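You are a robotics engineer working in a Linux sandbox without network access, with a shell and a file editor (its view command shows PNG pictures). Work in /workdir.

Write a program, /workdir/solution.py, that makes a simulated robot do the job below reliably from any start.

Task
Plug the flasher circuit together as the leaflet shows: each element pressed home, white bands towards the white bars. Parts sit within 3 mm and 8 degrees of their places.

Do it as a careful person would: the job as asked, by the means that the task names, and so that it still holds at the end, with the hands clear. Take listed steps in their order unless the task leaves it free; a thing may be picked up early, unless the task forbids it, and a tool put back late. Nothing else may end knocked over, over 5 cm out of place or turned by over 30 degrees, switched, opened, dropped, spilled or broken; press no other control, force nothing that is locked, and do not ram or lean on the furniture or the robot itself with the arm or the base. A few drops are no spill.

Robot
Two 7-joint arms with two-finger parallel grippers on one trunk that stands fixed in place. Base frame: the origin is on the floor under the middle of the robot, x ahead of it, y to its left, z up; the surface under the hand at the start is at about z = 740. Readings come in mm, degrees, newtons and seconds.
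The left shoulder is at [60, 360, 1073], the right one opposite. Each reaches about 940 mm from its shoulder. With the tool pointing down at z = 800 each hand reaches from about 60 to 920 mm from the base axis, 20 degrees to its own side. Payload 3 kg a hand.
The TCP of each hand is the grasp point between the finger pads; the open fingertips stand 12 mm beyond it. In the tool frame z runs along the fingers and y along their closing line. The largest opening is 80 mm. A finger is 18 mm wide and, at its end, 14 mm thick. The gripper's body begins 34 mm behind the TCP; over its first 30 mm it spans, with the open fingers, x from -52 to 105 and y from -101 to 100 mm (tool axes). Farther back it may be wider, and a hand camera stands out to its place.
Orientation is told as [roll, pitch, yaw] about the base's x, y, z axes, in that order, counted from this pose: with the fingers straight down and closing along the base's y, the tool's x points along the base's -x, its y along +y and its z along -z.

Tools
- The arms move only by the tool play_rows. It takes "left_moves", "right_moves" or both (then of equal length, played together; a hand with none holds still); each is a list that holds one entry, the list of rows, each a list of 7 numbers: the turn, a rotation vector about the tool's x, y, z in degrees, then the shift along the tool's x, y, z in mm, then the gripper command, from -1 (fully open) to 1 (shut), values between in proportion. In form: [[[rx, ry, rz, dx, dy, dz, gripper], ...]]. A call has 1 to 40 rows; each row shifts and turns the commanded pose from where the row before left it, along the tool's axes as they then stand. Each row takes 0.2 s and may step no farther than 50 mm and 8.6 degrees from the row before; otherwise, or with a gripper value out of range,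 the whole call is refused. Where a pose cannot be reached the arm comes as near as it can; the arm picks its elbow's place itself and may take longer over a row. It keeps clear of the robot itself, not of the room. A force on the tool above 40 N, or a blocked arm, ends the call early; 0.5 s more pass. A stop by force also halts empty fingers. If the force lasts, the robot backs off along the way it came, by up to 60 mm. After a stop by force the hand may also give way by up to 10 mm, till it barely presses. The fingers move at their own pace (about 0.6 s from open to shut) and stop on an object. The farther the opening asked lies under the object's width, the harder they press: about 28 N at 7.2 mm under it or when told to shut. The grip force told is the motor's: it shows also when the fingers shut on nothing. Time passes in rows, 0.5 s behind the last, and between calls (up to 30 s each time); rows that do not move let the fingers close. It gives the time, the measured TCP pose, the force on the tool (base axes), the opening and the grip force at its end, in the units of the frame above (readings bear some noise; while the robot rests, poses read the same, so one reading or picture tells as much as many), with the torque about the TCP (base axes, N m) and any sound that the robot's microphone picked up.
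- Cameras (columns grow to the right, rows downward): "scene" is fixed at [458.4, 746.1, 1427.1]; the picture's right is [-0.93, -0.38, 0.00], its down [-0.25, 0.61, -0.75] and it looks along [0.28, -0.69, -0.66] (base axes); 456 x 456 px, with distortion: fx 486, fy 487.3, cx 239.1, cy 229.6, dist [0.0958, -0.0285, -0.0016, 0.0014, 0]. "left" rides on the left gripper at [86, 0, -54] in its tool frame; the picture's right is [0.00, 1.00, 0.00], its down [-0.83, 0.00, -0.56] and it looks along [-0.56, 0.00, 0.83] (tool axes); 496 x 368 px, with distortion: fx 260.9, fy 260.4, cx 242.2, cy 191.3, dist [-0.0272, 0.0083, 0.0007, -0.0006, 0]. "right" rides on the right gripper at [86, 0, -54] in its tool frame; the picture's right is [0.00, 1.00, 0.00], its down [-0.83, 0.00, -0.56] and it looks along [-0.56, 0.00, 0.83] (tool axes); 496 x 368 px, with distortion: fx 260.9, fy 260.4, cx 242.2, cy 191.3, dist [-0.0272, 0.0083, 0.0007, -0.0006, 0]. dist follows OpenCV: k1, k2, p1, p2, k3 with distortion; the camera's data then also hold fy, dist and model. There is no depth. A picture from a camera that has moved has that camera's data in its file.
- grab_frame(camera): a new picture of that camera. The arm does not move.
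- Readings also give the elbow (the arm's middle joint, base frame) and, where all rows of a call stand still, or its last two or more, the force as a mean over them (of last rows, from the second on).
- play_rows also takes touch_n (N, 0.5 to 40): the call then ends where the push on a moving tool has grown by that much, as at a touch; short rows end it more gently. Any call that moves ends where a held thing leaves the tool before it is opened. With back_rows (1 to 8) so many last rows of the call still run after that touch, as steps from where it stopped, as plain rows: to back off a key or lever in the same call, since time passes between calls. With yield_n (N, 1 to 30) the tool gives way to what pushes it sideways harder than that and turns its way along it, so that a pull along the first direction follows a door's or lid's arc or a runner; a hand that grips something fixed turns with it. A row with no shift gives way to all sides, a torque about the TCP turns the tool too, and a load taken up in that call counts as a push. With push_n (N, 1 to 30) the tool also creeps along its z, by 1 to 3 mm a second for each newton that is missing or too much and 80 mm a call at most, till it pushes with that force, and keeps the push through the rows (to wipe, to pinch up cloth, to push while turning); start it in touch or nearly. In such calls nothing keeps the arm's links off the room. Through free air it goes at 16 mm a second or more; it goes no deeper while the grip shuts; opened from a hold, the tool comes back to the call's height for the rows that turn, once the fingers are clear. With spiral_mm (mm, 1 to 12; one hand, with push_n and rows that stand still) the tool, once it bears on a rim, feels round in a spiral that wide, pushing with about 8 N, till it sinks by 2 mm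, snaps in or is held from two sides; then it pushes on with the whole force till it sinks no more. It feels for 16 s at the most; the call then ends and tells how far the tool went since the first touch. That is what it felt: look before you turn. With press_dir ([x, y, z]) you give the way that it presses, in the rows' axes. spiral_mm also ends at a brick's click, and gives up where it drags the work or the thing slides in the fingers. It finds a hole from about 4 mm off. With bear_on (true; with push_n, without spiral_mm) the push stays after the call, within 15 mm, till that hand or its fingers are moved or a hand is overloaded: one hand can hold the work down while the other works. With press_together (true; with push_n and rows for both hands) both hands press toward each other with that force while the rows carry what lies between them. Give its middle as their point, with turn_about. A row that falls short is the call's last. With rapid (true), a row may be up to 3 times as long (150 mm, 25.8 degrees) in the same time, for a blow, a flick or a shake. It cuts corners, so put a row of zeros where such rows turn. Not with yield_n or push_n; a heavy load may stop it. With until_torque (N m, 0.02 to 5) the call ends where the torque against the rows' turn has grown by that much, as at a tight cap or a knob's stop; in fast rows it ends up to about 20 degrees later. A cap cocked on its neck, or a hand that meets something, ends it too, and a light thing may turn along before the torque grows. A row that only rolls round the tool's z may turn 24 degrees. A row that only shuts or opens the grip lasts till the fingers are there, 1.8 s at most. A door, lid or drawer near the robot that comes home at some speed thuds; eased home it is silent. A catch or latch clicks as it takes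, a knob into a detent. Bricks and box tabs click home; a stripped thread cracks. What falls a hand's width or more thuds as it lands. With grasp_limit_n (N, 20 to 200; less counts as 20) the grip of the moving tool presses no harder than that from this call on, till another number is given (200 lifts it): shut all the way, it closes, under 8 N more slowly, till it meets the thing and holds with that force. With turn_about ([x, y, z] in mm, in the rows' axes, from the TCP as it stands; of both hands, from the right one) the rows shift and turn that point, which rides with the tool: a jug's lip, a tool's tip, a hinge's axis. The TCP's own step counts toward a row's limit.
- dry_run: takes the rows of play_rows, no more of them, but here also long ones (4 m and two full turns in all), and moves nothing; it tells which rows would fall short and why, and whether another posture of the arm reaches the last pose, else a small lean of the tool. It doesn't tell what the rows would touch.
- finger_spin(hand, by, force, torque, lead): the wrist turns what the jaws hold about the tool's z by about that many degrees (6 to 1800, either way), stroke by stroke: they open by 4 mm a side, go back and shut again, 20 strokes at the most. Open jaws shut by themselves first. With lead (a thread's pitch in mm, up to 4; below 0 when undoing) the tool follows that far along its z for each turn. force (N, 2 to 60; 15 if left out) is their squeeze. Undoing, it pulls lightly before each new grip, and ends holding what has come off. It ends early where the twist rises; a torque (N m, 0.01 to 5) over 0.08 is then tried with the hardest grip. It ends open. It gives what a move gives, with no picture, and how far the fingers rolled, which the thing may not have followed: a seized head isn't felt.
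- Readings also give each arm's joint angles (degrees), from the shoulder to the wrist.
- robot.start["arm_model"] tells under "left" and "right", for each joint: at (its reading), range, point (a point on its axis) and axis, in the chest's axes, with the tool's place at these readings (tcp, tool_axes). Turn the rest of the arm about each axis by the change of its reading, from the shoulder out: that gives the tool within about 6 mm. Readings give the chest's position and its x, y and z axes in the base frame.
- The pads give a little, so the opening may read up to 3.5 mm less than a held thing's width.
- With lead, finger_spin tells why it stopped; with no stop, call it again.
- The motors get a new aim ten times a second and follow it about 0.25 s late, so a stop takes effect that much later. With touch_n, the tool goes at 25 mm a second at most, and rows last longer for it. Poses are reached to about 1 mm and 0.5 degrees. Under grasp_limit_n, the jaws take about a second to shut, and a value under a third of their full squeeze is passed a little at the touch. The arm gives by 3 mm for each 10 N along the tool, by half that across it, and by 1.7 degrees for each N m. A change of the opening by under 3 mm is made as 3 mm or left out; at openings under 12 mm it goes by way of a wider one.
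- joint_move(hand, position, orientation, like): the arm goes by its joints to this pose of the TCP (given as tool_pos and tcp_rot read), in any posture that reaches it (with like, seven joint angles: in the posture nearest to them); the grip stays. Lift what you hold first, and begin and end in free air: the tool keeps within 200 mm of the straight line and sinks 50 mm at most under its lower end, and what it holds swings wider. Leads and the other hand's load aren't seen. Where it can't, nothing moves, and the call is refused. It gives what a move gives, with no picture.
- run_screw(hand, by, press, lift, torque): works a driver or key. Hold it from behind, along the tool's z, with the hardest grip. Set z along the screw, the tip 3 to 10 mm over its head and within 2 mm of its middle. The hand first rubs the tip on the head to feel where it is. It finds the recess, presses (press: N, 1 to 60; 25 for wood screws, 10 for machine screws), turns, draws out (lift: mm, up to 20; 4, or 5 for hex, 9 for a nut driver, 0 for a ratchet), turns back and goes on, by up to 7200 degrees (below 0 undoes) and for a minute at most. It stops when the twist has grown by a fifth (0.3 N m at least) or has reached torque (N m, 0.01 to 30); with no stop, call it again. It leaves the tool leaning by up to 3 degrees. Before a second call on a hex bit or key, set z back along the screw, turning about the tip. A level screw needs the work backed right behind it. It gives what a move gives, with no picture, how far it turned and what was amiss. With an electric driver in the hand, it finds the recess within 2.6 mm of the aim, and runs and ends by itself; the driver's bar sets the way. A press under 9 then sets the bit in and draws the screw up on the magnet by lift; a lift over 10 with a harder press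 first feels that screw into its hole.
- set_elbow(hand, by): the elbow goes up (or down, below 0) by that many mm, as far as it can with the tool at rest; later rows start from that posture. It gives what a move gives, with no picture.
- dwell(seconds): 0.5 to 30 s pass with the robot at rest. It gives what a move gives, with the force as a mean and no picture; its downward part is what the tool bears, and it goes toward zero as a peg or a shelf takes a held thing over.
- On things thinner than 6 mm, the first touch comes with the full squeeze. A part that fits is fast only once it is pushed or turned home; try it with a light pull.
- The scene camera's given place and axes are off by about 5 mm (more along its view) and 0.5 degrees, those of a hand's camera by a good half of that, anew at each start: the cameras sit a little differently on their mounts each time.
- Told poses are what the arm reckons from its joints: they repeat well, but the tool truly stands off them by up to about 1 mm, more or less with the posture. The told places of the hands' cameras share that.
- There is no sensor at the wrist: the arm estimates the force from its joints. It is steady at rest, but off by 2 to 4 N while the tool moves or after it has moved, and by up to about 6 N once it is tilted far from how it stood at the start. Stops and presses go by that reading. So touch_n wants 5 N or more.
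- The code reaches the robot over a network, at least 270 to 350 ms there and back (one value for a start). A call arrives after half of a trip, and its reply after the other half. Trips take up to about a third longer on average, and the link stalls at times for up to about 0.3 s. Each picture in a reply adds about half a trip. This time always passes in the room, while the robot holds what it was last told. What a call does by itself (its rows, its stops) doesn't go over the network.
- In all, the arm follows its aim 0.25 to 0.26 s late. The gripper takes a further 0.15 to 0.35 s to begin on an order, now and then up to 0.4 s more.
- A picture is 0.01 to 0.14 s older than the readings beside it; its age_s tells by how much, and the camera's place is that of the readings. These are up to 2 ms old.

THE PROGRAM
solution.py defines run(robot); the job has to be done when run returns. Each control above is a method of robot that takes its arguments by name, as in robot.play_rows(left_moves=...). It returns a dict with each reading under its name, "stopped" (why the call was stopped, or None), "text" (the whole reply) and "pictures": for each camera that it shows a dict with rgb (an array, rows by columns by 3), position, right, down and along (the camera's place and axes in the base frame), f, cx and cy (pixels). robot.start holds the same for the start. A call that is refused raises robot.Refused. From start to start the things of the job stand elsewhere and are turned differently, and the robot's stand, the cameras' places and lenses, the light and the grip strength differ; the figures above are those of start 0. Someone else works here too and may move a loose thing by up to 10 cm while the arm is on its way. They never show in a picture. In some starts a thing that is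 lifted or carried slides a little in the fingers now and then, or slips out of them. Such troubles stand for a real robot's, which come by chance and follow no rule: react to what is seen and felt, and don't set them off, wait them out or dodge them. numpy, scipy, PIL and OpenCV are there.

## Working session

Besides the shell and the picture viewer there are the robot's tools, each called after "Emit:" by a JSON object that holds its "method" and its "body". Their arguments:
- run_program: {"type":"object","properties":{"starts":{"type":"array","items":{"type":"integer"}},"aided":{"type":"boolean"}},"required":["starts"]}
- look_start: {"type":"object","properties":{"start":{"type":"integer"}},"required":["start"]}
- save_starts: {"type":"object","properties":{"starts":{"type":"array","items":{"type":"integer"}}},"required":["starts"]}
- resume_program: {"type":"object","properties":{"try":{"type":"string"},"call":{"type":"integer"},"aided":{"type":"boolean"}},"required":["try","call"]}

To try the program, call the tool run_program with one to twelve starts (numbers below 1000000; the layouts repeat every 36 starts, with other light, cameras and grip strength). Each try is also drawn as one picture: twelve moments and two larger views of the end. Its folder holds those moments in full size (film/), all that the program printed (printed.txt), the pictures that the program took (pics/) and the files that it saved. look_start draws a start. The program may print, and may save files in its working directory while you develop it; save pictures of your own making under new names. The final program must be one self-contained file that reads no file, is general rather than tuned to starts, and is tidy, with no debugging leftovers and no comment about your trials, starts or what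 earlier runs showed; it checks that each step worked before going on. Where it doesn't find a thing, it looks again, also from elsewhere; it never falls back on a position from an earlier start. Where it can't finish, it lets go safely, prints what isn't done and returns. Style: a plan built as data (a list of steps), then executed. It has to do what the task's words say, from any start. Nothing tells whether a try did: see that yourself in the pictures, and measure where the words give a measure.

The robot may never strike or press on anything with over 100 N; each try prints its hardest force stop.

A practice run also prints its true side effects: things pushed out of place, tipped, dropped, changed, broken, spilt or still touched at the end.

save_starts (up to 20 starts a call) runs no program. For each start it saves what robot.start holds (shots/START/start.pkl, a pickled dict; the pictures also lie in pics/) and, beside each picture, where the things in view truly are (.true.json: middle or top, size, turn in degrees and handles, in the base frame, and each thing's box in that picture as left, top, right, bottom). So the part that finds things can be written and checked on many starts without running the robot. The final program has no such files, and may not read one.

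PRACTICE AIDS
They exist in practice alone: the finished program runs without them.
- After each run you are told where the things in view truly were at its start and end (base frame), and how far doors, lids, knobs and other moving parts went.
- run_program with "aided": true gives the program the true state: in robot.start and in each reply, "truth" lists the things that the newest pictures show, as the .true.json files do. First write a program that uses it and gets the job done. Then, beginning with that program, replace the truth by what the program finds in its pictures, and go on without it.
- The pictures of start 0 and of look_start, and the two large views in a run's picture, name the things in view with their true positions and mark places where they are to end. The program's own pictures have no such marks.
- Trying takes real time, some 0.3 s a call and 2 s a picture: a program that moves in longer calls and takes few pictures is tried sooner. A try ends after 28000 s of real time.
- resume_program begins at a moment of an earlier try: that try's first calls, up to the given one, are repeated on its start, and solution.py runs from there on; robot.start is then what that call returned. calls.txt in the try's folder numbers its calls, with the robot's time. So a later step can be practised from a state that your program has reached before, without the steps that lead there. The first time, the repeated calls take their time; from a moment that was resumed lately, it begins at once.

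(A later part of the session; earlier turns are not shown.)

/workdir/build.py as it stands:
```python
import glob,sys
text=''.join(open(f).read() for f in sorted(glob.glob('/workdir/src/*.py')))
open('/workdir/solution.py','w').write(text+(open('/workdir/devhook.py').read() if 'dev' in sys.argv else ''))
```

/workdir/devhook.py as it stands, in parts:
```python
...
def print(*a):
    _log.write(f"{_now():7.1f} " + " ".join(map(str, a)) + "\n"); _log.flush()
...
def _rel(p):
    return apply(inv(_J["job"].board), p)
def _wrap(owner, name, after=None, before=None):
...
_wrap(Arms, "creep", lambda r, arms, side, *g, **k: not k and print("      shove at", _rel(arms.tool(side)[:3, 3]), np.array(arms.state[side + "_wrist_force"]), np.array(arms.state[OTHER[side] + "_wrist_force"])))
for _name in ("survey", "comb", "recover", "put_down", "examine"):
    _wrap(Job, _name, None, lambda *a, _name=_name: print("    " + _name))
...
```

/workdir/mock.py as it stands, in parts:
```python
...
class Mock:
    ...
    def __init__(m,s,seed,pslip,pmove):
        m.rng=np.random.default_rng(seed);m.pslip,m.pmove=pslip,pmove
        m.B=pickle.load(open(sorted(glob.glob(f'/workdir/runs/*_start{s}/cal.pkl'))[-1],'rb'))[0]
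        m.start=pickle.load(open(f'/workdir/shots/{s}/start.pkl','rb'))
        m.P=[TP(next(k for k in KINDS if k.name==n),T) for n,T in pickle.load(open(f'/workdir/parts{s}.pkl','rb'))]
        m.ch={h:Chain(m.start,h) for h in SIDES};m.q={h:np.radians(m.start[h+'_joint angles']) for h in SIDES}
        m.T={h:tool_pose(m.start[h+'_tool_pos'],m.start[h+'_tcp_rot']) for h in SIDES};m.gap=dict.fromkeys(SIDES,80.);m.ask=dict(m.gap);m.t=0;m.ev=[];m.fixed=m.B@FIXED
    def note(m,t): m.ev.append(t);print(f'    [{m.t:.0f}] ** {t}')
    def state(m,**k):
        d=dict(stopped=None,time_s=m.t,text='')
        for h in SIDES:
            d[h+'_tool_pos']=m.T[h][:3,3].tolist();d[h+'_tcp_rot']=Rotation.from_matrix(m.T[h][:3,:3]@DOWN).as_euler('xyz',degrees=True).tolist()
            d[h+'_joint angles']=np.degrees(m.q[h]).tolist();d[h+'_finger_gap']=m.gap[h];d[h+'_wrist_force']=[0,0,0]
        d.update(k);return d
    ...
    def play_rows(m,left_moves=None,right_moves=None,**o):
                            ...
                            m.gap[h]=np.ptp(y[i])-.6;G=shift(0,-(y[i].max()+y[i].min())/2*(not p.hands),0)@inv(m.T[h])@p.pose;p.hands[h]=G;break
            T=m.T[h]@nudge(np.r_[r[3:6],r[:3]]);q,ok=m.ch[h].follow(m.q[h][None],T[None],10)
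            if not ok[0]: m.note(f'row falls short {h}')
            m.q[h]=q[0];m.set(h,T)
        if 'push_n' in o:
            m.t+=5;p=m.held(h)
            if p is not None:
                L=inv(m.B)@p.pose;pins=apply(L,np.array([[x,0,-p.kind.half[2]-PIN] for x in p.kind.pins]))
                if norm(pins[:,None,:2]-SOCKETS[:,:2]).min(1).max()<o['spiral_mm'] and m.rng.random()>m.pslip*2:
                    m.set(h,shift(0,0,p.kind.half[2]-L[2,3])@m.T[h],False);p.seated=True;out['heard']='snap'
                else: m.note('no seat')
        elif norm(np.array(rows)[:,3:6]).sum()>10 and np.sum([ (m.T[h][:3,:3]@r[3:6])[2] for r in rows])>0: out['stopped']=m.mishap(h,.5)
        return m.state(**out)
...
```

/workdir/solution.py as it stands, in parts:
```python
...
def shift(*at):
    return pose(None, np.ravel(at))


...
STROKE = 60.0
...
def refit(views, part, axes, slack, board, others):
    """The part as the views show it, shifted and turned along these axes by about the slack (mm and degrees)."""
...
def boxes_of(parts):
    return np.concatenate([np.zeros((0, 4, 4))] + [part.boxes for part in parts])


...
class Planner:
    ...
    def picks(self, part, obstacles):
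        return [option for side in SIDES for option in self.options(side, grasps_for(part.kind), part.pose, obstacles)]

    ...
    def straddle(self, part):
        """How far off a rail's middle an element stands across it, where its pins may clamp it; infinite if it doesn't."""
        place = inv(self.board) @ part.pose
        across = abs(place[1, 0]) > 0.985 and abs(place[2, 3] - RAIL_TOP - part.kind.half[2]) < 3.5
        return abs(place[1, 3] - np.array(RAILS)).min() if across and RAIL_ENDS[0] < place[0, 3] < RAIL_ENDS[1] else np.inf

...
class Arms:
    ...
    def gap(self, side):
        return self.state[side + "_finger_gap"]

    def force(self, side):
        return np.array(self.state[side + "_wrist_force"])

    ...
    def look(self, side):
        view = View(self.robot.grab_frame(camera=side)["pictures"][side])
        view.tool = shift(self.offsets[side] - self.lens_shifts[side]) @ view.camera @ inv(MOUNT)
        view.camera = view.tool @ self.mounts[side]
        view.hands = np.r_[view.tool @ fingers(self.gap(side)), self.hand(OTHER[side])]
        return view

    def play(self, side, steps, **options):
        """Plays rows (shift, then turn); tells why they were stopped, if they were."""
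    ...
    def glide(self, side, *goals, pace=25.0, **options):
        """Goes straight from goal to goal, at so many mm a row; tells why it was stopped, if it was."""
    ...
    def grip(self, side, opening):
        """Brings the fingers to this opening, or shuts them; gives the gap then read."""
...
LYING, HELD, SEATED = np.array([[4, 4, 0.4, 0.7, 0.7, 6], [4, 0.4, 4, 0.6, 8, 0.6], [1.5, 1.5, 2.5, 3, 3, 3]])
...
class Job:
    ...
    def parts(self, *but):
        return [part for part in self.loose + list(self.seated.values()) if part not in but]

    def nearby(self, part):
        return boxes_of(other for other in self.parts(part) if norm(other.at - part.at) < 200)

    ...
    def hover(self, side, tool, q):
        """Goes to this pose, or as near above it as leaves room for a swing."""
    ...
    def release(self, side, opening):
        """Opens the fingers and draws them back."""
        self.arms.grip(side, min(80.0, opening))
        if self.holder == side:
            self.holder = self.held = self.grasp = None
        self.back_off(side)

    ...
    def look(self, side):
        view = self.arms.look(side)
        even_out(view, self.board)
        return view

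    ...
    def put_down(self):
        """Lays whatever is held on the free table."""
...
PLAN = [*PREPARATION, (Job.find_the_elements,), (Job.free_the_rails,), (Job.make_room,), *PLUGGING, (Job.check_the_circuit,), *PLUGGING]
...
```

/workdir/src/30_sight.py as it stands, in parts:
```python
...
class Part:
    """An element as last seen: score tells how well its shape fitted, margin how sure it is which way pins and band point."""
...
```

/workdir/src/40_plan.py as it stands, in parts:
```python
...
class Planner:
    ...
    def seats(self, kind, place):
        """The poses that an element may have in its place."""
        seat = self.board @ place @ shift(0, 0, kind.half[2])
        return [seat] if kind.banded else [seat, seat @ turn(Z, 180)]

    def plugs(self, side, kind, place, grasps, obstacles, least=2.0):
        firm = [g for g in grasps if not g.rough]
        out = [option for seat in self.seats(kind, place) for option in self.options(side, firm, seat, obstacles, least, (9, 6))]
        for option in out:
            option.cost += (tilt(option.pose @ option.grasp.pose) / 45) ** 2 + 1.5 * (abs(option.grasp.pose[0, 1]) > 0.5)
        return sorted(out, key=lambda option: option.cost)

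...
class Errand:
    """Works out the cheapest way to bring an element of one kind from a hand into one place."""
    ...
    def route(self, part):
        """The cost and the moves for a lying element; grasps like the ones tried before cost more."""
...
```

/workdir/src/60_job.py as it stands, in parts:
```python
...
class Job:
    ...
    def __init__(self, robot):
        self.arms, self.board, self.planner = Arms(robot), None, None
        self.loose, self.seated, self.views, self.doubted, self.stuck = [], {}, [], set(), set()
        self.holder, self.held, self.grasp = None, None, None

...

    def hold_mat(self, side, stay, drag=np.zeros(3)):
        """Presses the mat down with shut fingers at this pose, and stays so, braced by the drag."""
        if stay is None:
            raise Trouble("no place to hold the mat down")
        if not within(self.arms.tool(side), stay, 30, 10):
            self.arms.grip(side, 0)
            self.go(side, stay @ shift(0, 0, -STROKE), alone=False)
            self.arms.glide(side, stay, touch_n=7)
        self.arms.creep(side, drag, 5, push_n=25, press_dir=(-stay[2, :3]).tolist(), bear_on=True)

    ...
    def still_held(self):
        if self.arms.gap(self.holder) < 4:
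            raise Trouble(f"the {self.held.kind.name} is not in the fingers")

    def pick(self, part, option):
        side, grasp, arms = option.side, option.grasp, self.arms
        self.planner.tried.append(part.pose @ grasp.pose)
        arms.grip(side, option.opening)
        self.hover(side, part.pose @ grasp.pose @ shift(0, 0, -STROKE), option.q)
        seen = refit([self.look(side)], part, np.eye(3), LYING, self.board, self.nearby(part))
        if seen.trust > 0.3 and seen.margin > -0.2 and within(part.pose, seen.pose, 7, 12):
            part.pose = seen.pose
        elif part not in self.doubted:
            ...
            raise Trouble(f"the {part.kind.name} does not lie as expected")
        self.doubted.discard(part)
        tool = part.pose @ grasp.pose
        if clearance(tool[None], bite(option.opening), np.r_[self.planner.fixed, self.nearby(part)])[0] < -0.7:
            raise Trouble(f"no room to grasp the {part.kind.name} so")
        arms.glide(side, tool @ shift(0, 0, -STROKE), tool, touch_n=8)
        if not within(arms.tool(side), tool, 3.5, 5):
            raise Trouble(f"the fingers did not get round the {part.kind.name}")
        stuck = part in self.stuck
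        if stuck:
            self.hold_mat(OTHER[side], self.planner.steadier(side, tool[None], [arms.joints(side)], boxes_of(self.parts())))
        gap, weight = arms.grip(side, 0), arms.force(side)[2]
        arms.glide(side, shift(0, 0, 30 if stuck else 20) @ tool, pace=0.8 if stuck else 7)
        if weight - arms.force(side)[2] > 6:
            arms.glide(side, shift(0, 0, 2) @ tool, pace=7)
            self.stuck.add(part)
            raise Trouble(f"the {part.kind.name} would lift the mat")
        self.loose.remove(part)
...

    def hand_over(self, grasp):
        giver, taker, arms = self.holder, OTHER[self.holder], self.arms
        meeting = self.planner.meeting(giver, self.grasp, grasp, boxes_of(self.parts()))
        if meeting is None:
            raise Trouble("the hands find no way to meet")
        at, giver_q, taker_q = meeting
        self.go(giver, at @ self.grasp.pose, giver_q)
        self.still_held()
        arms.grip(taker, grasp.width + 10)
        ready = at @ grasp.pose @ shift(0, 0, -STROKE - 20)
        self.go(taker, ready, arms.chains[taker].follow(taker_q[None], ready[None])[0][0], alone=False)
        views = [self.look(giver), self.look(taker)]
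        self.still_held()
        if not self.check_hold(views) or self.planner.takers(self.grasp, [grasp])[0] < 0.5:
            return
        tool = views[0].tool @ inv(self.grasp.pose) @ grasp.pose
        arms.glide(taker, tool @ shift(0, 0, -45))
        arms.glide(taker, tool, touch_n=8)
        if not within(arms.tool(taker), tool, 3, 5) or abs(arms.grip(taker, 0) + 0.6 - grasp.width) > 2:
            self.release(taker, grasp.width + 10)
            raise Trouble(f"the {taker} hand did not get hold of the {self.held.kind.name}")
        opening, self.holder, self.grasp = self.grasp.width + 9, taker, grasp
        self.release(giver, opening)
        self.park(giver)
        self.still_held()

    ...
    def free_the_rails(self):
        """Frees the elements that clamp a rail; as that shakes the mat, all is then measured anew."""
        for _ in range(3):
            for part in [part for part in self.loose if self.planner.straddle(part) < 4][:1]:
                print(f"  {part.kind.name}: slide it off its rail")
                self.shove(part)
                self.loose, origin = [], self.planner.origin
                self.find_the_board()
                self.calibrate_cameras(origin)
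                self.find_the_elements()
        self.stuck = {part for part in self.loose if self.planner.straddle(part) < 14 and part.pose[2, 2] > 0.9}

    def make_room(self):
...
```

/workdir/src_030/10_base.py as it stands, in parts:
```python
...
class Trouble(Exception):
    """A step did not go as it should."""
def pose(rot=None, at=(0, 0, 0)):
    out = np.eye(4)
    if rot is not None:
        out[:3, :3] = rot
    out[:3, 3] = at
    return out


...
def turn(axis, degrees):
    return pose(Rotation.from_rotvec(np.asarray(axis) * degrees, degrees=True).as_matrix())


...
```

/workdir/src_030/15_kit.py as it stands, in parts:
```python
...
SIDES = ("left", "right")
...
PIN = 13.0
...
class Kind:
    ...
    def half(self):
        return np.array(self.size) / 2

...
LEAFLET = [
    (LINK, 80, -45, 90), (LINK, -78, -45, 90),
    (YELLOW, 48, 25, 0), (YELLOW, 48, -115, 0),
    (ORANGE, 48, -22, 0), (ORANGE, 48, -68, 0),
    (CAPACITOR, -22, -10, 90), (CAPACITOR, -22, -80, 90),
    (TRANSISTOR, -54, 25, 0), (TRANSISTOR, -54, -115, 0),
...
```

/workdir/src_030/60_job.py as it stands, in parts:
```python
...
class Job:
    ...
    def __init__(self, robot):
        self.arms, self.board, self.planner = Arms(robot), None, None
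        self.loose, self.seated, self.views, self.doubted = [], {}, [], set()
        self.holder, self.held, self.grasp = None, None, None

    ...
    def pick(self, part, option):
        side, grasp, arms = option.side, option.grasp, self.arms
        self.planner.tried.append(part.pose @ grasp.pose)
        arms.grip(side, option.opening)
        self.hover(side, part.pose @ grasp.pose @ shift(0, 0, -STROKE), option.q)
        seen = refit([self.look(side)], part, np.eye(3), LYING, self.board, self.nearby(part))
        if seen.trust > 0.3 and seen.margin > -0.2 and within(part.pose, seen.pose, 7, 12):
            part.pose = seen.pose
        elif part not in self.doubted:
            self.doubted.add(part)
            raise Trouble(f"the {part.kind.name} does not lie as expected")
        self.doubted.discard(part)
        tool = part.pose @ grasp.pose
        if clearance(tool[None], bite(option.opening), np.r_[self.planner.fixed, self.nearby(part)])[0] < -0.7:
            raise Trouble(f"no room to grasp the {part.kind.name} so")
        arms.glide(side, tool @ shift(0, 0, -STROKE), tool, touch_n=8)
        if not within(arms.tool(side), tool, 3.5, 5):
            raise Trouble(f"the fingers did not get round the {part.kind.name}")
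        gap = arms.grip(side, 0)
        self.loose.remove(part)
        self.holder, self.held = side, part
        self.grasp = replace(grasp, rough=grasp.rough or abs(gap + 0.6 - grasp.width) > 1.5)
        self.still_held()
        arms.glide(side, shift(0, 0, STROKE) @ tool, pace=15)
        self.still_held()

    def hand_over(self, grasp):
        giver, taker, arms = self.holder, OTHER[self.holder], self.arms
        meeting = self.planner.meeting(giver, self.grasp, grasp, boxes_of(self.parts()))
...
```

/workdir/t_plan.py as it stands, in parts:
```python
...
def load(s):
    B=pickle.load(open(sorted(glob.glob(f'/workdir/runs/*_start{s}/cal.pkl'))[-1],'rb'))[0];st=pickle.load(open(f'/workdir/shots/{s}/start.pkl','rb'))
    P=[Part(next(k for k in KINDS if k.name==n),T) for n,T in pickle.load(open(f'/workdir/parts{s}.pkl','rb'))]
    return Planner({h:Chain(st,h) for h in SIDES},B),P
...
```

```bash
cd /workdir && cat > exp_pull.py <<'EOF'

def _pull(job):
    arms = job.arms
    stuck = [p for p in job.loose if job.planner.straddle(p) < 14]
    others = [p for p in job.loose if p not in stuck][:2]
    for part in stuck + others:
        option = min(job.planner.picks(part, boxes_of(job.parts(part))), key=lambda o: o.cost, default=None)
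        if option is None: continue
        side, grasp = option.side, option.grasp
        print("EXP", part.kind.name, _rel(part.at), job.planner.straddle(part), side, grasp.family)
        arms.grip(side, option.opening)
        job.hover(side, part.pose @ grasp.pose @ shift(0, 0, -STROKE), option.q)
        part.pose = refit([job.look(side)], part, np.eye(3), LYING, job.board, job.nearby(part)).pose
        tool = part.pose @ grasp.pose
        print("  hover", arms.force(side))
        arms.glide(side, tool @ shift(0, 0, -STROKE), tool, touch_n=8)
        print("  down", arms.force(side))
        arms.grip(side, 0)
        print("  shut", arms.force(side), (arms.tool(side) - tool)[:3, 3])
        for up in ((3, 6, 9, 12, 15, 18, 21) if part in stuck else (3, 20)):
            arms.glide(side, shift(0, 0, up) @ tool, pace=0.5 if part in stuck else 7)
            print("  up", up, arms.force(side), (arms.tool(side) - tool)[:3, 3], arms.gap(side))
            if part in stuck:
                for k in range(3):
                    arms.play(side, np.zeros((15, 6)))
                    print("     wait", arms.force(side), (arms.tool(side) - tool)[:3, 3], arms.state.get("heard"))
                job.look(side)
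        if part in stuck:
            arms.glide(side, shift(0, 0, 60) @ tool, pace=5)
            print("  top", arms.force(side), arms.gap(side))
            job.loose.remove(part); job.holder, job.held, job.grasp = side, part, grasp
            job.put_down()
        else:
            arms.glide(side, shift(0, 0, 1) @ tool, pace=5)
            job.release(side, option.opening)
PLAN[:] = PLAN[:3] + [(_pull,)]
EOF
python build.py dev && cat exp_pull.py >> solution.py
```

```text
(no output)
```

Emit:
{"method": "run_program", "body": {"starts": [1,34,11,31]}}

```text
start 1: the program ran to its end; ended at 279 s after 133 calls; force stops 0; side effects: none; picture: runs/031_start1/film.png
truly, at the start (base frame, mm): supply block middle [861.0, 216.0, 760.0], turned -41.0 degrees; fuse element middle [727.0, -192.0, 755.0], turned -107.0 degrees; key element middle [584.0, 149.0, 752.0], turned -170.0 degrees; diode element middle [800.0, -374.0, 752.0], turned -155.0 degrees; small resistor element middle [587.0, 12.0, 753.0], turned -158.0 degrees; small resistor element middle [794.0, -225.0, 765.0], turned -90.0 degrees; large resistor element middle [792.0, 142.0, 755.0], turned 121.0 degrees; large resistor element middle [727.0, -260.0, 755.0], turned -54.0 degrees; red lamp element middle [617.0, -180.0, 755.0], turned 91.0 degrees; green lamp element middle [726.0, 175.0, 768.0], turned -90.0 degrees; capacitor element middle [729.0, 222.0, 755.0], turned 95.0 degrees; capacitor element middle [882.0, 40.0, 755.0], turned 85.0 degrees; transistor element middle [826.0, -310.0, 767.0], turned 177.0 degrees; transistor element middle [893.0, 120.0, 755.0], turned -144.0 degrees; link plug middle [727.0, 285.0, 752.0], turned 120.0 degrees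; link plug middle [593.0, 99.0, 750.0], turned 40.0 degrees
truly, at the end (base frame, mm): supply block middle [861.0, 216.0, 760.0], turned -41.0 degrees; fuse element middle [727.0, -192.0, 755.0], turned -109.0 degrees; key element middle [584.0, 149.0, 752.0], turned -170.0 degrees; diode element middle [800.0, -374.0, 752.0], turned -156.0 degrees; small resistor element middle [587.0, 12.0, 753.0], turned -158.0 degrees; large resistor element middle [792.0, 142.0, 755.0], turned 122.0 degrees; red lamp element middle [617.0, -180.0, 755.0], turned 91.0 degrees; green lamp element middle [726.0, 176.0, 768.0], turned -91.0 degrees; capacitor element middle [729.0, 222.0, 755.0], turned 95.0 degrees; capacitor element middle [882.0, 39.0, 755.0], turned 85.0 degrees; transistor element middle [486.0, 59.0, 749.0], turned 180.0 degrees; transistor element middle [893.0, 120.0, 755.0], turned -145.0 degrees; link plug middle [727.0, 285.0, 752.0], turned 120.0 degrees; link plug middle [592.0, 99.0, 750.0], turned 40.0 degrees; folded club t-shirt middle [714.0, 437.0, 771.0], turned -89.0 degrees; folded club t-shirt middle [723.0, 442.0, 750.0], turned -91.0 degrees
=

start 34: the program ran to its end; ended at 262 s after 123 calls; force stops 0; side effects: none; picture: runs/031_start34/film.png
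truly, at the start (base frame, mm): supply block middle [860.0, 364.0, 754.0], turned -125.0 degrees; fuse element middle [782.0, -153.0, 755.0], turned -11.0 degrees; key element middle [509.0, -13.0, 755.0], turned 163.0 degrees; diode element middle [746.0, -265.0, 755.0], turned -142.0 degrees; small resistor element middle [483.0, 374.0, 752.0], turned 180.0 degrees; small resistor element middle [694.0, -125.0, 765.0], turned -90.0 degrees; large resistor element middle [779.0, 135.0, 755.0], turned 131.0 degrees; large resistor element middle [627.0, -273.0, 754.0], turned -75.0 degrees; red lamp element middle [539.0, -161.0, 755.0], turned 55.0 degrees; green lamp element middle [626.0, 275.0, 768.0], turned -90.0 degrees; capacitor element middle [637.0, 381.0, 755.0], turned -115.0 degrees; capacitor element middle [782.0, -63.0, 755.0], turned -95.0 degrees; transistor element middle [809.0, -232.0, 755.0], turned 15.0 degrees; transistor element middle [669.0, 286.0, 767.0], turned 177.0 degrees; link plug middle [721.0, 320.0, 752.0], turned 43.0 degrees; link plug middle [496.0, -235.0, 748.0], turned -94.0 degrees
truly, at the end (base frame, mm): supply block middle [860.0, 364.0, 754.0], turned -125.0 degrees; fuse element middle [782.0, -153.0, 755.0], turned -13.0 degrees; key element middle [509.0, -13.0, 755.0], turned 163.0 degrees; diode element middle [746.0, -265.0, 755.0], turned -142.0 degrees; small resistor element middle [483.0, 374.0, 752.0], turned 180.0 degrees; small resistor element middle [694.0, -125.0, 765.0], turned -90.0 degrees; large resistor element middle [779.0, 135.0, 755.0], turned 131.0 degrees; large resistor element middle [627.0, -274.0, 754.0], turned -76.0 degrees; red lamp element middle [539.0, -161.0, 755.0], turned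 54.0 degrees; green lamp element middle [626.0, 275.0, 768.0], turned -90.0 degrees; capacitor element middle [637.0, 381.0, 755.0], turned -115.0 degrees; capacitor element middle [782.0, -63.0, 755.0], turned -95.0 degrees; transistor element middle [809.0, -231.0, 755.0], turned 15.0 degrees; transistor element middle [420.0, -35.0, 749.0], turned -77.0 degrees; link plug middle [721.0, 320.0, 752.0], turned 43.0 degrees; link plug middle [496.0, -235.0, 748.0], turned -93.0 degrees
=

start 11: the program ran to its end; ended at 468 s after 201 calls; force stops 0; side effects: none; picture: runs/031_start11/film.png
truly, at the start (base frame, mm): supply block middle [771.0, 436.0, 760.0], turned -167.0 degrees; fuse element middle [676.0, -75.0, 766.0], turned 90.0 degrees; key element middle [467.0, 294.0, 749.0], turned -74.0 degrees; diode element middle [744.0, -150.0, 765.0], turned -180.0 degrees; small resistor element middle [587.0, 410.0, 765.0], turned -8.0 degrees; small resistor element middle [766.0, -67.0, 765.0], turned -161.0 degrees; large resistor element middle [744.0, 325.0, 765.0], turned -90.0 degrees; large resistor element middle [748.0, -226.0, 756.0], turned -100.0 degrees; red lamp element middle [618.0, -205.0, 755.0], turned -69.0 degrees; green lamp element middle [841.0, 219.0, 755.0], turned -32.0 degrees; capacitor element middle [684.0, 364.0, 755.0], turned -174.0 degrees; capacitor element middle [838.0, 14.0, 755.0], turned 102.0 degrees; transistor element middle [704.0, -196.0, 755.0], turned -173.0 degrees; transistor element middle [819.0, 315.0, 767.0], turned -3.0 degrees; link plug middle [685.0, 436.0, 752.0], turned -89.0 degrees; link plug middle [538.0, 188.0, 750.0], turned -21.0 degrees
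truly, at the end (base frame, mm): supply block middle [771.0, 436.0, 760.0], turned -173.0 degrees; fuse element middle [676.0, -75.0, 766.0], turned 90.0 degrees; key element middle [467.0, 294.0, 749.0], turned -74.0 degrees; diode element middle [744.0, -150.0, 765.0], turned -180.0 degrees; small resistor element middle [439.0, 79.0, 757.0], turned 0.0 degrees; small resistor element middle [766.0, -67.0, 765.0], turned -161.0 degrees; large resistor element middle [744.0, 325.0, 765.0], turned -90.0 degrees; red lamp element middle [617.0, -205.0, 755.0], turned -69.0 degrees; green lamp element middle [841.0, 219.0, 755.0], turned -34.0 degrees; capacitor element middle [684.0, 364.0, 755.0], turned -174.0 degrees; capacitor element middle [838.0, 14.0, 755.0], turned 102.0 degrees; transistor element middle [704.0, -196.0, 755.0], turned -171.0 degrees; transistor element middle [439.0, -62.0, 759.0], turned 0.0 degrees; link plug middle [685.0, 436.0, 752.0], turned -89.0 degrees; link plug middle [537.0, 188.0, 750.0], turned -21.0 degrees; orange club t-shirt middle [700.0, -370.0, 779.0], its own corners (two of the hem, then the upper outer ends) [[724.0, -411.0, 745.0], [687.0, -372.0, 745.0], [727.0, -260.0, 745.0], [732.0, -339.0, 745.0]], the middle of its top edge [719.0, -348.0, 811.0], 16% lying open
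=

start 31: the program ran to its end; ended at 247 s after 112 calls; force stops 0; side effects: none; picture: runs/031_start31/film.png
truly, at the start (base frame, mm): supply block middle [846.0, 306.0, 758.0], turned -143.0 degrees; fuse element middle [745.0, -132.0, 766.0], turned 127.0 degrees; key element middle [564.0, 297.0, 755.0], turned 3.0 degrees; diode element middle [795.0, -253.0, 755.0], turned -21.0 degrees; small resistor element middle [604.0, 384.0, 755.0], turned -81.0 degrees; small resistor element middle [844.0, 4.0, 755.0], turned -142.0 degrees; large resistor element middle [843.0, 213.0, 755.0], turned 149.0 degrees; large resistor element middle [729.0, -253.0, 755.0], turned -48.0 degrees; red lamp element middle [585.0, -235.0, 755.0], turned 31.0 degrees; green lamp element middle [711.0, 240.0, 755.0], turned -122.0 degrees; capacitor element middle [724.0, 383.0, 755.0], turned 18.0 degrees; capacitor element middle [805.0, -96.0, 755.0], turned -99.0 degrees; transistor element middle [835.0, -189.0, 767.0], turned 177.0 degrees; transistor element middle [788.0, 246.0, 755.0], turned -94.0 degrees; link plug middle [692.0, 319.0, 752.0], turned 170.0 degrees; link plug middle [577.0, -99.0, 752.0], turned -75.0 degrees
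truly, at the end (base frame, mm): supply block middle [846.0, 306.0, 758.0], turned -143.0 degrees; fuse element middle [745.0, -131.0, 766.0], turned 127.0 degrees; key element middle [564.0, 297.0, 755.0], turned 3.0 degrees; small resistor element middle [604.0, 384.0, 755.0], turned -82.0 degrees; small resistor element middle [844.0, 5.0, 755.0], turned -143.0 degrees; large resistor element middle [843.0, 214.0, 755.0], turned 149.0 degrees; red lamp element middle [585.0, -234.0, 755.0], turned 33.0 degrees; green lamp element middle [711.0, 240.0, 755.0], turned -124.0 degrees; capacitor element middle [724.0, 383.0, 755.0], turned 18.0 degrees; capacitor element middle [805.0, -96.0, 755.0], turned -99.0 degrees; transistor element middle [443.0, 40.0, 749.0], turned -179.0 degrees; transistor element middle [788.0, 247.0, 755.0], turned -97.0 degrees; link plug middle [692.0, 319.0, 752.0], turned 170.0 degrees; link plug middle [577.0, -98.0, 752.0], turned -75.0 degrees; folded club t-shirt middle [665.0, 537.0, 771.0], turned -89.0 degrees; orange club t-shirt middle [700.0, -421.0, 779.0], its own corners (two of the hem, then the upper outer ends) [[724.0, -462.0, 745.0], [687.0, -422.0, 745.0], [727.0, -310.0, 745.0], [732.0, -390.0, 745.0]], the middle of its top edge [719.0, -398.0, 811.0], 16% lying open
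=
```

```bash
cd /workdir; for s in 1 34 11 31; do echo == $s; grep -A200 EXP runs/031_start$s/log.txt | grep -v "refit\|fit \|shut left\|shut right" | awk '/wait/{n++; if(n%3) next} {print}' | cut -c1-120 | head -42; done
```

```text
== 1
   86.0 EXP transistor [  76.8 -283.7   -2.2] 8.683507384483278 right (1, 0, -1, 0)
  105.3   hover [ 0.5 -0.5  0. ]
  109.3   down [ 0.9 -0.3 -0.9]
  110.8   shut [ 1.  -1.4 -0.3] [-0.3  0.8  0.2]
  113.0   up 3 [ 1.   1.9 -4.2] [-0.2  0.7  0.6] 17.3
  124.6      wait [-0.5  1.2  0.6] [-0.2  0.7  2.5] None
  127.2   up 6 [ 1.2  0.8 -7.3] [-0.2  0.5  2.9] 17.3
  138.7      wait [ 0.3  0.5 -1.3] [-0.   0.7  5.6] None
  141.3   up 9 [ 1.3  0.9 -7.6] [-0.2  0.7  6.2] 17.3
  152.8      wait [ 0.3  0.5 -1.5] [-0.1  0.7  8.6] None
  155.4   up 12 [ 1.3  0.7 -7.3] [-0.3  0.7  9.2] 17.3
  166.9      wait [ 0.6 -0.3  0.1] [-0.2  0.6 12. ] None
  169.5   up 15 [-0.8 -0.1 -0.1] [-0.3  0.8 14.9] 17.3
  181.0      wait [-0.8 -0.2  0. ] [-0.3  0.7 14.8] None
  183.6   up 18 [ 1.  -0.1 -0.3] [-0.1  0.5 18.1] 17.3
  195.1      wait [ 1.1 -0.4 -0.5] [-0.1  0.5 18. ] None
  197.7   up 21 [ 0.4 -0.8 -1. ] [ 0.5  1.4 21.1] 17.3
  209.2      wait [ 0.5 -0.8 -1.1] [ 0.5  1.3 21.1] None
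  212.2   top [ 0.1 -0.2  1. ] 17.3
  212.2     put_down
  212.2     lay [-290.3   84.8   -7.2] up[0. 0. 1.]
  221.8     examine
  236.2 EXP red lamp [-135.  -154.2  -14.4] inf right (0, 90, 1, 0)
  241.3   hover [-0.2 -0.2  0.8]
  245.3   down [ 0.3 -1.1  1.2]
  247.3   shut [ 0.2 -1.1  1.3] [-0.4 -0.1 -0.1]
  248.3   up 3 [ 1.  -0.5  0.3] [-0.4 -0.1  3.3] 35.4
  249.8   up 20 [-0.3  0.7 -1.7] [-0.2 -0.  19.8] 35.4
  254.3 EXP green lamp [-25.1 200.   -0.7] inf left (0, 0, 1, 0)
  262.0   hover [-0.9  0.1  2.8]
  266.0   down [-0.5 -0.5  2.8]
  267.8   shut [-1.3 -1.2  1.8] [0.  0.2 0.5]
  268.8   up 3 [-0.7 -0.5  0.7] [0.3 0.2 3.5] 35.4
  270.9   up 20 [-2.1 -2.2  2.2] [ 0.   0.1 20.4] 34.8
  279.3 Not done: link at (80, -45), link at (-78, -45), yellow resistor at (48, 25), yellow resistor at (48, -115), ora
  279.3 END wall 461 cpu 20
== 34
   81.9 EXP transistor [ 19.5 211.6  -0.8] 11.607591252240582 left (0, 0, -1, 0)
  103.8   hover [0.8 0.7 0.7]
  108.0   down [2.  2.1 1.2]
  109.9   shut [1.8 1.9 0.9] [ 0.  -0.2  0.1]
  112.2   up 3 [ 2.1  1.7 -1.8] [-0.2 -0.3  0.8] 35.5
  123.6      wait [1.9 2.  0.7] [ 0.  -0.2  2.9] None
  126.2   up 6 [ 2.4  1.7 -6. ] [-0.2 -0.2  3.3] 35.5
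  137.7      wait [1.9 1.9 0.7] [-0.2  0.   6. ] None
  140.4   up 9 [ 1.1 -0.5 -5.9] [-0.1  0.1  6.4] 35.5
  151.8      wait [ 1.7 -0.7  0.4] [0.7 0.2 9.3] None
  154.3   up 12 [ 4.3 -0.9 -3.5] [0.5 0.4 9.9] 35.4
  165.7      wait [1.9 1.1 0.5] [-0.2  0.5 11.7] None
  168.2   up 15 [ 1.3  2.  -0.3] [-0.3  0.9 14.9] 35.4
  179.7      wait [ 1.3  2.  -0.4] [-0.4  0.8 14.7] None
  182.4   up 18 [ 1.   2.4 -0.5] [ 0.   0.8 17.9] 35.4
  193.9      wait [ 0.9  2.3 -0.5] [-0.1  0.8 17.8] None
  196.7   up 21 [ 1.5  2.  -0.2] [-0.1  0.9 20. ] 35.3
  208.1      wait [ 1.6  2.1 -0.3] [-0.1  0.9 20. ] None
  211.0   top [ 0.5  0.5 -0.9] 35.3
  211.0     put_down
  211.0     lay [-250.6 -115.1   -7.2] up[0. 0. 1.]
  220.6     examine
  235.6 EXP green lamp [-24.6 200.2  -0.7] inf left (1, 0, -1, 0)
  244.3   hover [ 3.4  0.2 -0.2]
  248.3   down [ 1.8 -0.2  1.4]
  249.7   shut [ 1.5 -0.2  1.2] [-0.3 -0.1  0.3]
  250.7   up 3 [ 1.7 -0.5  0.4] [-0.3 -0.3  2.8] 17.2
  252.1   up 20 [ 2.1  0.  -0.2] [ 0.4  0.1 20.6] 17.2
  261.4 Not done: link at (80, -45), link at (-78, -45), yellow resistor at (48, 25), yellow resistor at (48, -115), ora
  261.4 END wall 447 cpu 20
== 11
  143.1 EXP transistor [119.3 188.4  -0.6] 11.553305637403867 left (0, 0, 1, 0)
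  149.0   hover [ 0.7 -1.9  0.4]
  153.0   down [ 0.7 -0.4  0.6]
  154.4   shut [ 0.4 -0.7  0.8] [ 0.1 -0.4 -0.2]
  156.7   up 3 [ 1.1 -0.9 -4.1] [ 0.  -0.4  0.2] 35.5
  168.2      wait [ 0.3 -0.9  0.6] [ 0.1 -0.5  2.2] None
  170.8   up 6 [ 1.  -1.1 -5.6] [-0.1 -0.7  2.8] 35.5
  182.4      wait [ 0.3 -0.9  0.5] [ 0.2 -0.7  5.3] None
  185.2   up 9 [ 1.1 -1.2 -5.8] [-0.1 -0.8  5.7] 35.5
  196.7      wait [ 0.2 -1.1  0.6] [ 0.  -0.7  8.4] None
  199.5   up 12 [ 0.4 -1.1 -3.5] [-0.1 -0.8  8.7] 35.5
  211.0      wait [-0.2 -0.4  0. ] [ 0.  -1.  10.8] None
  213.6   up 15 [0.3 0.  0.4] [ 0.1 -0.8 14.1] 35.5
  225.2      wait [0.3 0.  0.2] [ 0.1 -0.8 14.1] None
  227.9   up 18 [ 0.9 -2.1  0.2] [-0.1 -0.9 17.1] 35.5
  239.5      wait [ 0.8 -2.   0.2] [-0.1 -0.9 17.1] None
  242.1   up 21 [ 1.1 -0.4 -0.5] [ 0.4 -1.7 20.1] 35.5
  253.6      wait [ 1.1 -0.5 -0.5] [ 0.4 -1.7 20. ] None
  256.6   top [ 0.   0.1 -0.8] 35.5
  256.6     put_down
  256.6     lay [-260.1 -185.5   -7.2] up[0. 0. 1.]
  265.9     examine
  280.7 EXP yellow resistor [-113.   284.7   -0.9] 9.684756145240613 left (0, 0, -1, 0)
  285.8   hover [ 1.2 -1.1  0.3]
  289.9   down [ 0.1 -0.8 -0.1]
  291.8   shut [-0.2 -1.5 -0.8] [ 0.2 -0.5 -0.6]
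  294.1   up 3 [ 0.1 -1.  -0.1] [ 0.3 -0.5  2.4] 35.4
  305.6      wait [ 0.  -1.  -0.1] [ 0.2 -0.5  2.3] None
  308.4   up 6 [ 0.9 -2.   0.5] [0.  0.4 5.6] 35.4
  320.0      wait [ 0.8 -2.1  0.5] [-0.1  0.4  5.6] None
  322.8   up 9 [ 1.  -1.4 -0.5] [-0.1  0.4  7.6] 35.4
  334.3      wait [ 1.  -1.4 -0.7] [-0.1  0.4  7.6] None
  336.9   up 12 [ 0.5 -0.2 -1.8] [-0.1  0.1 11.6] 35.4
  348.4      wait [ 0.5 -0.3 -1.8] [-0.1  0.2 11.5] None
  351.2   up 15 [-0.6 -0.8 -0.5] [ 0.1  0.4 13.6] 35.4
  362.7      wait [-0.8 -0.8 -0.5] [ 0.1  0.4 13.5] None
  365.5   up 18 [ 0.9  0.7 -1.5] [ 0.7  1.1 16.6] 35.4
  377.1      wait [ 0.8  0.8 -1.5] [ 0.7  1.  16.6] None
  379.7   up 21 [-0.9 -0.2 -0.9] [ 0.3  1.1 20.2] 35.4
  391.2      wait [-0.9 -0.3 -1. ] [ 0.4  1.1 20.1] None
  394.2   top [ 1.  -1.2 -1.9] 35.4
  394.2     put_down
== 31
   86.1 EXP transistor [ 135.6 -264.3   -0.5] 10.684011180586708 right (0, 15, 1, 0)
  105.8   hover [-2.4  0.  -1. ]
  109.9   down [-1.4  0.7  3.4]
  111.9   shut [-0.3 -0.9  3. ] [ 0.2 -1.   0.2]
  114.1   up 3 [-1.5 -1.3  0.5] [ 0.1 -1.   0.5] 35.5
  125.6      wait [-0.6 -1.1  1.5] [-0.2 -0.7  1.9] None
  128.2   up 6 [-0.7 -1.4 -1.6] [-0.3 -0.6  2.4] 35.4
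  139.7      wait [-2.  -1.8  1.4] [-0.2 -0.4  5.1] None
  142.4   up 9 [-1.1 -1.2 -2.2] [-0.6 -0.5  5.9] 35.4
  153.9      wait [-2.  -1.8  1.4] [-0.1 -0.5  8.2] None
  156.7   up 12 [ 0.8 -0.7 -2.5] [-0.5 -0.4  9.1] 35.4
  168.2      wait [-1.2 -1.5  2.7] [-0.6  0.6 12. ] None
  170.8   up 15 [-1.5  0.   2.2] [-0.8  0.9 14.6] 35.4
  182.3      wait [-1.3  0.1  2.2] [-0.8  0.7 14.6] None
  184.8   up 18 [-0.2  0.1 -0.4] [-1.2  1.8 17.8] 35.4
  196.4      wait [-0.1  0.2  0.1] [-1.3  1.8 17.7] None
  198.9   up 21 [-1.3 -0.2 -1.7] [-1.   1.7 21.1] 35.4
  210.4      wait [-1.2 -0.2 -1.6] [-1.   1.7 21.1] None
  213.4   top [-0.1  1.  -1.5] 35.4
  213.4     put_down
  213.4     lay [-240.1  -35.1   -7.4] up[ 0.  -0.3  1. ]
  223.8       play right stopped: stopped in row 3 (right hand): the force on the tool changed by as much as was asked; 
  226.7     examine
  246.7 Not done: link at (80, -45), link at (-78, -45), yellow resistor at (48, 25), yellow resistor at (48, -115), ora
  246.7 END wall 427 cpu 19
```

```bash
cd /workdir && cat src/20_board.py && python - <<'EOF'
import re
p='/workdir/src/60_job.py';s=open(p).read()
old=s[s.index("        stuck = part in self.stuck\n"):s.index("    def hand_over(self, grasp):")]
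new='''        gap = arms.grip(side, 0)
        self.lift_off(side, part, tool)
        self.loose.remove(part)
        self.holder, self.held = side, part
        self.grasp = replace(grasp, rough=grasp.rough or abs(gap + 0.6 - grasp.width) > 1.5)
        self.still_held()
        arms.glide(side, shift(0, 0, STROKE) @ tool, pace=15)
        self.still_held()

'''
s=s.replace(old,new)
s=s.replace('''    def pick(self, part, option):''','''    def lift_off(self, side, part, tool):
        """Begins the lift. Pins that pinch a rail are drawn so slowly that they slide out and do not lift the mat."""
        arms, weight = self.arms, self.arms.force(side)[2]
        arms.glide(side, shift(0, 0, 5) @ tool, pace=3)
        if self.planner.straddle(part) < 14 or weight - arms.force(side)[2] > 4:
            arms.glide(side, shift(0, 0, PIN + 4) @ tool, pace=0.06)
            if weight - arms.force(side)[2] > 7:
                arms.glide(side, shift(0, 0, 2) @ tool, pace=3)
                raise Trouble(f"the {part.kind.name} is stuck")

    def pick(self, part, option):''')
s=s.replace("self.loose, self.seated, self.views, self.doubted, self.stuck = [], {}, [], set(), set()","self.loose, self.seated, self.views, self.doubted = [], {}, [], set()")
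s=s.replace('''        self.stuck = {part for part in self.loose if self.planner.straddle(part) < 14 and part.pose[2, 2] > 0.9}
''','')
s=s.replace('''    def hold_mat(self, side, stay, drag=np.zeros(3)):
        """Presses the mat down with shut fingers at this pose, and stays so, braced by the drag."""
        if stay is None:
            raise Trouble("no place to hold the mat down")
''','''    def hold_mat(self, side, stay, drag):
        """Presses the mat down with shut fingers at this pose, and stays so, braced by the drag."""
''')
open(p,'w').write(s)
p='/workdir/devhook.py';s=open(p).read()
s=s.replace('''for _name in ("survey"''','''_wrap(Job, "lift_off", lambda r, job, side, part, tool: print("      lifted", round((job.arms.tool(side) - tool)[2, 3], 1), round(_J["w"] - job.arms.force(side)[2], 1)), lambda job, side, part, tool: _J.update(w=job.arms.force(side)[2]))
for _name in ("survey"''')
open(p,'w').write(s)
EOF
grep -n stuck src/*.py; export OMP_NUM_THREADS=1; python t_plan.py 1 0
```

```text
# ---------------------------------------------------------------- the board

def ring_kernel(step):
    r = step * np.hypot(*np.mgrid[-round(7 / step):round(7 / step) + 1, -round(7 / step):round(7 / step) + 1])
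    ring, rest = (r > 2.6) & (r < 4.2), (r < 2) | ((r > 5) & (r < 6))
    return cv2.GaussianBlur(np.float32(ring / ring.sum() - rest / rest.sum()), (0, 0), 0.4 / step)


def flatten(view, plane, xs, ys):
    """How bright the view shows a grid on a plane (on a log scale), and where it shows it at all."""
    pixels = view.project(apply(plane, np.stack(np.meshgrid(xs, ys, [0.0], indexing="ij"), -1)[:, :, 0]))
    return np.log(sample(view.rgb.min(2).astype(np.float32), pixels) + 10), view.inside(pixels)


def find_board(views):
    """The board's pose to a few mm from its pattern of bright rings, or None."""
    plane, step = shift(0, 0, BOARD_TOP), 2.0
    xs, ys = np.arange(300, 1100, step), np.arange(-500, 500, step)
    spots = []
    for view in views:
        bright, seen = flatten(view, plane, xs, ys)
        spots.append(np.clip(cv2.GaussianBlur(bright, (0, 0), 1.5) - cv2.GaussianBlur(bright, (0, 0), 3.5), -0.1, 0.2) * seen)
    best, margin = (0.12, None), 80
    for yaw in range(-12, 13, 2):
        cells = np.round(apply(turn(Z, yaw), SOCKETS)[:, :2] / step).astype(int) + margin
        votes = [sum(s[i:i - 2 * margin, j:j - 2 * margin] for i, j in cells) / len(cells) for s in spots]
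        votes = cv2.GaussianBlur(sum(cv2.dilate(v, np.ones((5, 5))) for v in votes), (0, 0), 2)
        i, j = np.unravel_index(votes.argmax(), votes.shape)
        if votes[i, j] > best[0]:
            best = votes[i, j], shift(xs[i + margin], ys[j + margin], BOARD_TOP) @ turn(Z, yaw)
    return best[1]


def find_rings(view, board, reach=12.0):
    """Which of the board's sockets the view shows, and at which pixels."""
    step = 0.4
    xs, ys = np.arange(-112, 112, step), np.arange(-150, 150, step)
    bright, seen = flatten(view, board, xs, ys)
    score = cv2.filter2D(bright, -1, ring_kernel(step)) * cv2.erode(np.uint8(seen), np.ones((31, 31)))
    peak = (score == cv2.dilate(score, np.ones((15, 15)))) & (score > 0.4)
    i, j = np.nonzero(peak[1:-1, 1:-1])
    i, j = i + 1, j + 1
    if not len(i):
        return np.zeros(0, int), np.zeros((0, 2))
    offset = [0.5 * (a - b) / (a + b - 2 * score[i, j] - 1e-9)
              for a, b in ((score[i - 1, j], score[i + 1, j]), (score[i, j - 1], score[i, j + 1]))]
    found = np.c_[xs[i] + step * offset[0], ys[j] + step * offset[1]]
    shifts = (found[:, None] - SOCKETS[:, :2]).reshape(-1, 2)
    shifts = np.r_[shifts[norm(shifts) < reach], np.zeros((1, 2))]
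    misses = norm(found[:, None, None] - SOCKETS[:, None, :2] - shifts).min(0)
    expected = SOCKETS[:, :2] + shifts[np.exp(-(misses / 3) ** 2).sum(0).argmax()]
    for limit in (3.5, 2.5, 1.5):
        distance = norm(found[:, None] - expected)
        which = np.flatnonzero(distance.min(0) < limit)
        points = found[distance.argmin(0)[which]]
        if len(which) >= 8:
            basis = np.c_[SOCKETS[:, :2], np.full(len(SOCKETS), 100.0)]
            expected += basis @ np.linalg.solve(basis[which].T @ basis[which] + 50 * np.eye(3), basis[which].T @ (points - expected[which]))
    return which, view.project(apply(board, np.c_[points, np.zeros(len(points))]))


def rings_due(view, board, solids):
    """Which of the board's sockets the view should show, past these solids."""
    eye, rims = view.camera[:3, 3], apply(board, SOCKETS[:, None] + 5 * CORNERS[::2] * [1, 1, 0])
    free = cast(eye, unit(rims - eye), np.r_[view.hands, solids])[0] > norm(rims - eye)
    return np.flatnonzero((free & view.inside(view.project(rims), 8)).all(1))


def register(view, board, which, pixels, slack=(0.6, 0.15)):
    """The camera pose that puts the sockets on the rings seen, not far from the one expected."""
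    points, spread = apply(board, SOCKETS[which]), np.repeat(slack, 3)

    def misses(step):
        return np.r_[(view.project(points, view.camera @ nudge(step)) - pixels).ravel() / 0.15, step / spread]

    return view.camera @ nudge(least_squares(misses, np.zeros(6), loss="soft_l1").x)


def calibrate(shots, board):
    """From (hand, view) pairs of the board: its pose, and each hand's camera mount and offset."""
    seen = []
    for side, view in shots:
        which, pixels = find_rings(view, board)
        if len(which) >= 16:
            seen.append((SIDES.index(side), view.tool, register(view, board, which, pixels, (20, 3))))
    if min(sum(k == hand for k, _, _ in seen) for hand in (0, 1)) < 3:
        raise Trouble("too few clear pictures of the board")

    def unpack(x):
        return (board @ nudge(np.r_[x[:3], 0, 0, x[3]]), [MOUNT @ nudge(m) for m in x[4:16].reshape(2, 6)],
                x[16:].reshape(2, 3))

    def misses(x):
        better, mounts, offsets = unpack(x)
        steps = [difference(shift(offsets[k]) @ tool @ mounts[k], better @ inv(board) @ camera) for k, tool, camera in seen]
        return np.r_[(steps / np.repeat([0.25, 0.06], 3)).ravel(), x[2] / 1.0, x[4:16] / ([2, 2, 5, 0.5, 0.5, 0.5] * 2), x[16:] / 0.5]

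    better, mounts, offsets = unpack(least_squares(misses, np.zeros(22), loss="soft_l1").x)
    return better, dict(zip(SIDES, mounts)), dict(zip(SIDES, offsets))
src/60_job.py:216:                raise Trouble(f"the {part.kind.name} is stuck")
1 19s {'lay': 9, 'plug': 3, 'pass-plug': 4} link[-18. 313.] 10.2 L~[1.  0.  0.1] f1.9 t2 lay | orange[ 44. 163.] 8.7 L~[1.  0.  0.2] f1.2 t0 lay | orange[ -26. -231.] 9.0 R~[0.9 0.  0.3] f1.5 t1 lay | capaci[-19. 247.] 10.0 L~[0. 0. 1.] f2.3 t0 lay | capaci[134.  64.] 12.2 L~[1.  0.1 0.1] f2.6 t33 lay | transi[145. 147.] 13.5 L~[0.8 0.  0.6] f3.3 t30 lay | diode[  46. -345.] 9.2 R~[0.9 0.  0.5] f1.5 t14 lay
0 15s {'pass-plug': 5, 'lay': 8, 'plug': 3} link[152.  33.] 11.5 L~[0.9 0.  0.3] f3.2 t27 lay | orange[ -56. -319.] 10.5 R~[0.8 0.  0.6] f2.5 t14 lay | capaci[ 31. 309.] 10.5 L~[0. 0. 1.] f2.7 t5 lay | transi[  93. -245.] 10.7 R~[0.2 0.  1. ] f2.6 t6 lay | transi[137. 160.] 12.2 L~[0.5 0.  0.9] f3.9 t10 lay
```

```bash
cd /workdir && export OMP_NUM_THREADS=1 && sed -i 's/m.fixed=m.B@FIXED/m.fixed=m.B@np.array([b for _,b in SURROUNDINGS])/' mock.py && python - <<'EOF'
s=open('/workdir/mock.py').read()
s=s.replace("<o['spiral_mm'] and","<o.get('spiral_mm',0) and")
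open('/workdir/mock.py','w').write(s)
EOF
python build.py && ls parts*.pkl && (timeout 550 python mock.py 0 0 1 1 > m1.txt & timeout 550 python mock.py 0.02 0.01 2 15 > m2.txt; wait); cut -c1-150 m1.txt | tail -40; tail -3 m2.txt
```

```text
parts0.pkl
parts1.pkl
parts10.pkl
parts11.pkl
parts13.pkl
parts14.pkl
parts15.pkl
parts19.pkl
parts2.pkl
parts25.pkl
parts3.pkl
parts30.pkl
parts31.pkl
parts34.pkl
parts4.pkl
parts5.pkl
===== 1 16
  link, right hand: pick, lay
  link, left hand: pick, lay
  link, left hand: pick, lay
  link, right hand: pick, lay
  link, right hand: pick, pass, pass, plug
  link, left hand: pick, lay
  link, left hand: pick, pass, plug
  yellow resistor, right hand: pick, plug
  yellow resistor, left hand: pick, pass, plug
  orange resistor, left hand: pick, lay
  orange resistor, left hand: pick, pass, plug
  orange resistor, right hand: pick, lay
  orange resistor, left hand: pick, pass, plug
  capacitor, left hand: pick, lay
  capacitor, left hand: pick, pass, plug
  capacitor, left hand: pick, lay
  capacitor, left hand: pick, pass, plug
  transistor, right hand: pick, plug
  transistor, left hand: pick, lay
  transistor, left hand: pick, pass, plug
  red lamp, right hand: pick, pass, plug
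  green lamp, left hand: pick, plug
  key, right hand: pick, pass, plug
  fuse, right hand: pick, lay
  fuse, right hand: pick, pass, plug
  supply, left hand: pick, pass, plug
  diode, right hand: pick, lay
  diode, left hand: pick, pass, plug
All elements are plugged in.
RESULT 1: 16/16 robot 1386s cpu 74s bad []
  diode, right hand: pick, pass, plug
All elements are plugged in.
RESULT 15: 16/16 robot 1594s cpu 66s bad []
```

```bash
cd /workdir && export OMP_NUM_THREADS=1 && cat > t_link.py <<'EOF'
from t_plan import *
for s in map(int,sys.argv[1:]):
    pl,P=load(s)
    for step,(kind,x,y,yaw) in enumerate(LEAFLET):
        place=shift(x,y,0)@turn(Z,yaw)
        built=[Part(LEAFLET[k][0],pl.seats(LEAFLET[k][0],shift(*LEAFLET[k][1:3],0)@turn(Z,LEAFLET[k][3]))[0]) for k in range(step)]
        E=Errand(pl,kind,place,built);o=[]
        for roll in (90,-90):
          for yw in (0,90,180,270):
            p=Part(kind,shift(*E.spot)@shift(0,0,kind.half[1])@turn(Z,yw)@turn(X,roll));c,m=E.route(p);o.append(f"{c:.1f}"+''.join(n[1] if n!='lay' else 'Y' for n,_ in m[1:]))
        print(s,step,kind.name[:6],[round(min([o.cost for o in E.plugs[h]],default=99),1) for h in SIDES],' '.join(o),flush=True)
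EOF
python t_link.py 1
```

```text
1 0 link [np.float64(5.0), np.float64(1.7)] 5.8al 5.9al 6.4al 5.7al 6.4al 5.7al 5.8al 5.9al
1 1 link [np.float64(0.1), np.float64(0.1)] 3.6al 3.6al 3.6al 3.6al 3.6al 3.6al 3.6al 3.6al
1 2 yellow [np.float64(0.4), np.float64(0.4)] 2.9al 3.0al 2.9al 2.8al 2.9al 2.8al 2.9al 3.0al
1 3 yellow [np.float64(3.4), np.float64(0.1)] 2.6al 2.7al 3.0al 2.5al 3.0al 2.5al 2.6al 2.7al
1 4 orange [np.float64(1.0), np.float64(0.3)] 2.9al 3.0al 3.3al 2.8al 3.3al 2.8al 2.9al 3.0al
1 5 orange [np.float64(1.4), np.float64(0.2)] 2.7al 2.7al 3.1al 2.6al 3.1al 2.6al 2.7al 2.7al
1 6 capaci [np.float64(0.1), np.float64(0.1)] 2.6al 2.7al 2.6al 2.5al 2.6al 2.5al 2.6al 2.7al
1 7 capaci [np.float64(0.5), np.float64(0.1)] 2.6al 2.7al 3.0al 2.5al 3.0al 2.5al 2.6al 2.7al
1 8 transi [np.float64(0.1), np.float64(0.1)] 2.6al 2.7al 2.6al 2.5al 2.6al 2.5al 2.6al 2.7al
1 9 transi [np.float64(0.5), np.float64(0.1)] 2.6al 2.7al 3.0al 2.5al 3.0al 2.5al 2.6al 2.7al
1 10 red la [np.float64(0.1), np.float64(0.1)] 2.6al 2.7al 2.6al 2.5al 2.6al 2.5al 2.6al 2.7al
1 11 green  [99, np.float64(0.1)] 2.6al 2.7al 3.0al 2.5al 3.0al 2.5al 2.6al 2.7al
1 12 key [np.float64(2.3), 99] 5.5al 5.2al 5.1al 5.1al 5.1al 5.1al 5.5al 5.2al
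1 13 fuse [np.float64(0.2), np.float64(1.2)] 3.1al 2.8al 2.7al 2.6al 2.7al 2.6al 3.1al 2.8al
1 14 supply [np.float64(0.1), np.float64(0.3)] 2.7al 2.8al 2.7al 2.7al 2.7al 2.7al 2.7al 2.8al
1 15 diode [np.float64(0.1), np.float64(0.1)] 2.6al 2.7al 2.6al 2.5al 2.6al 2.5al 2.6al 2.7al
```

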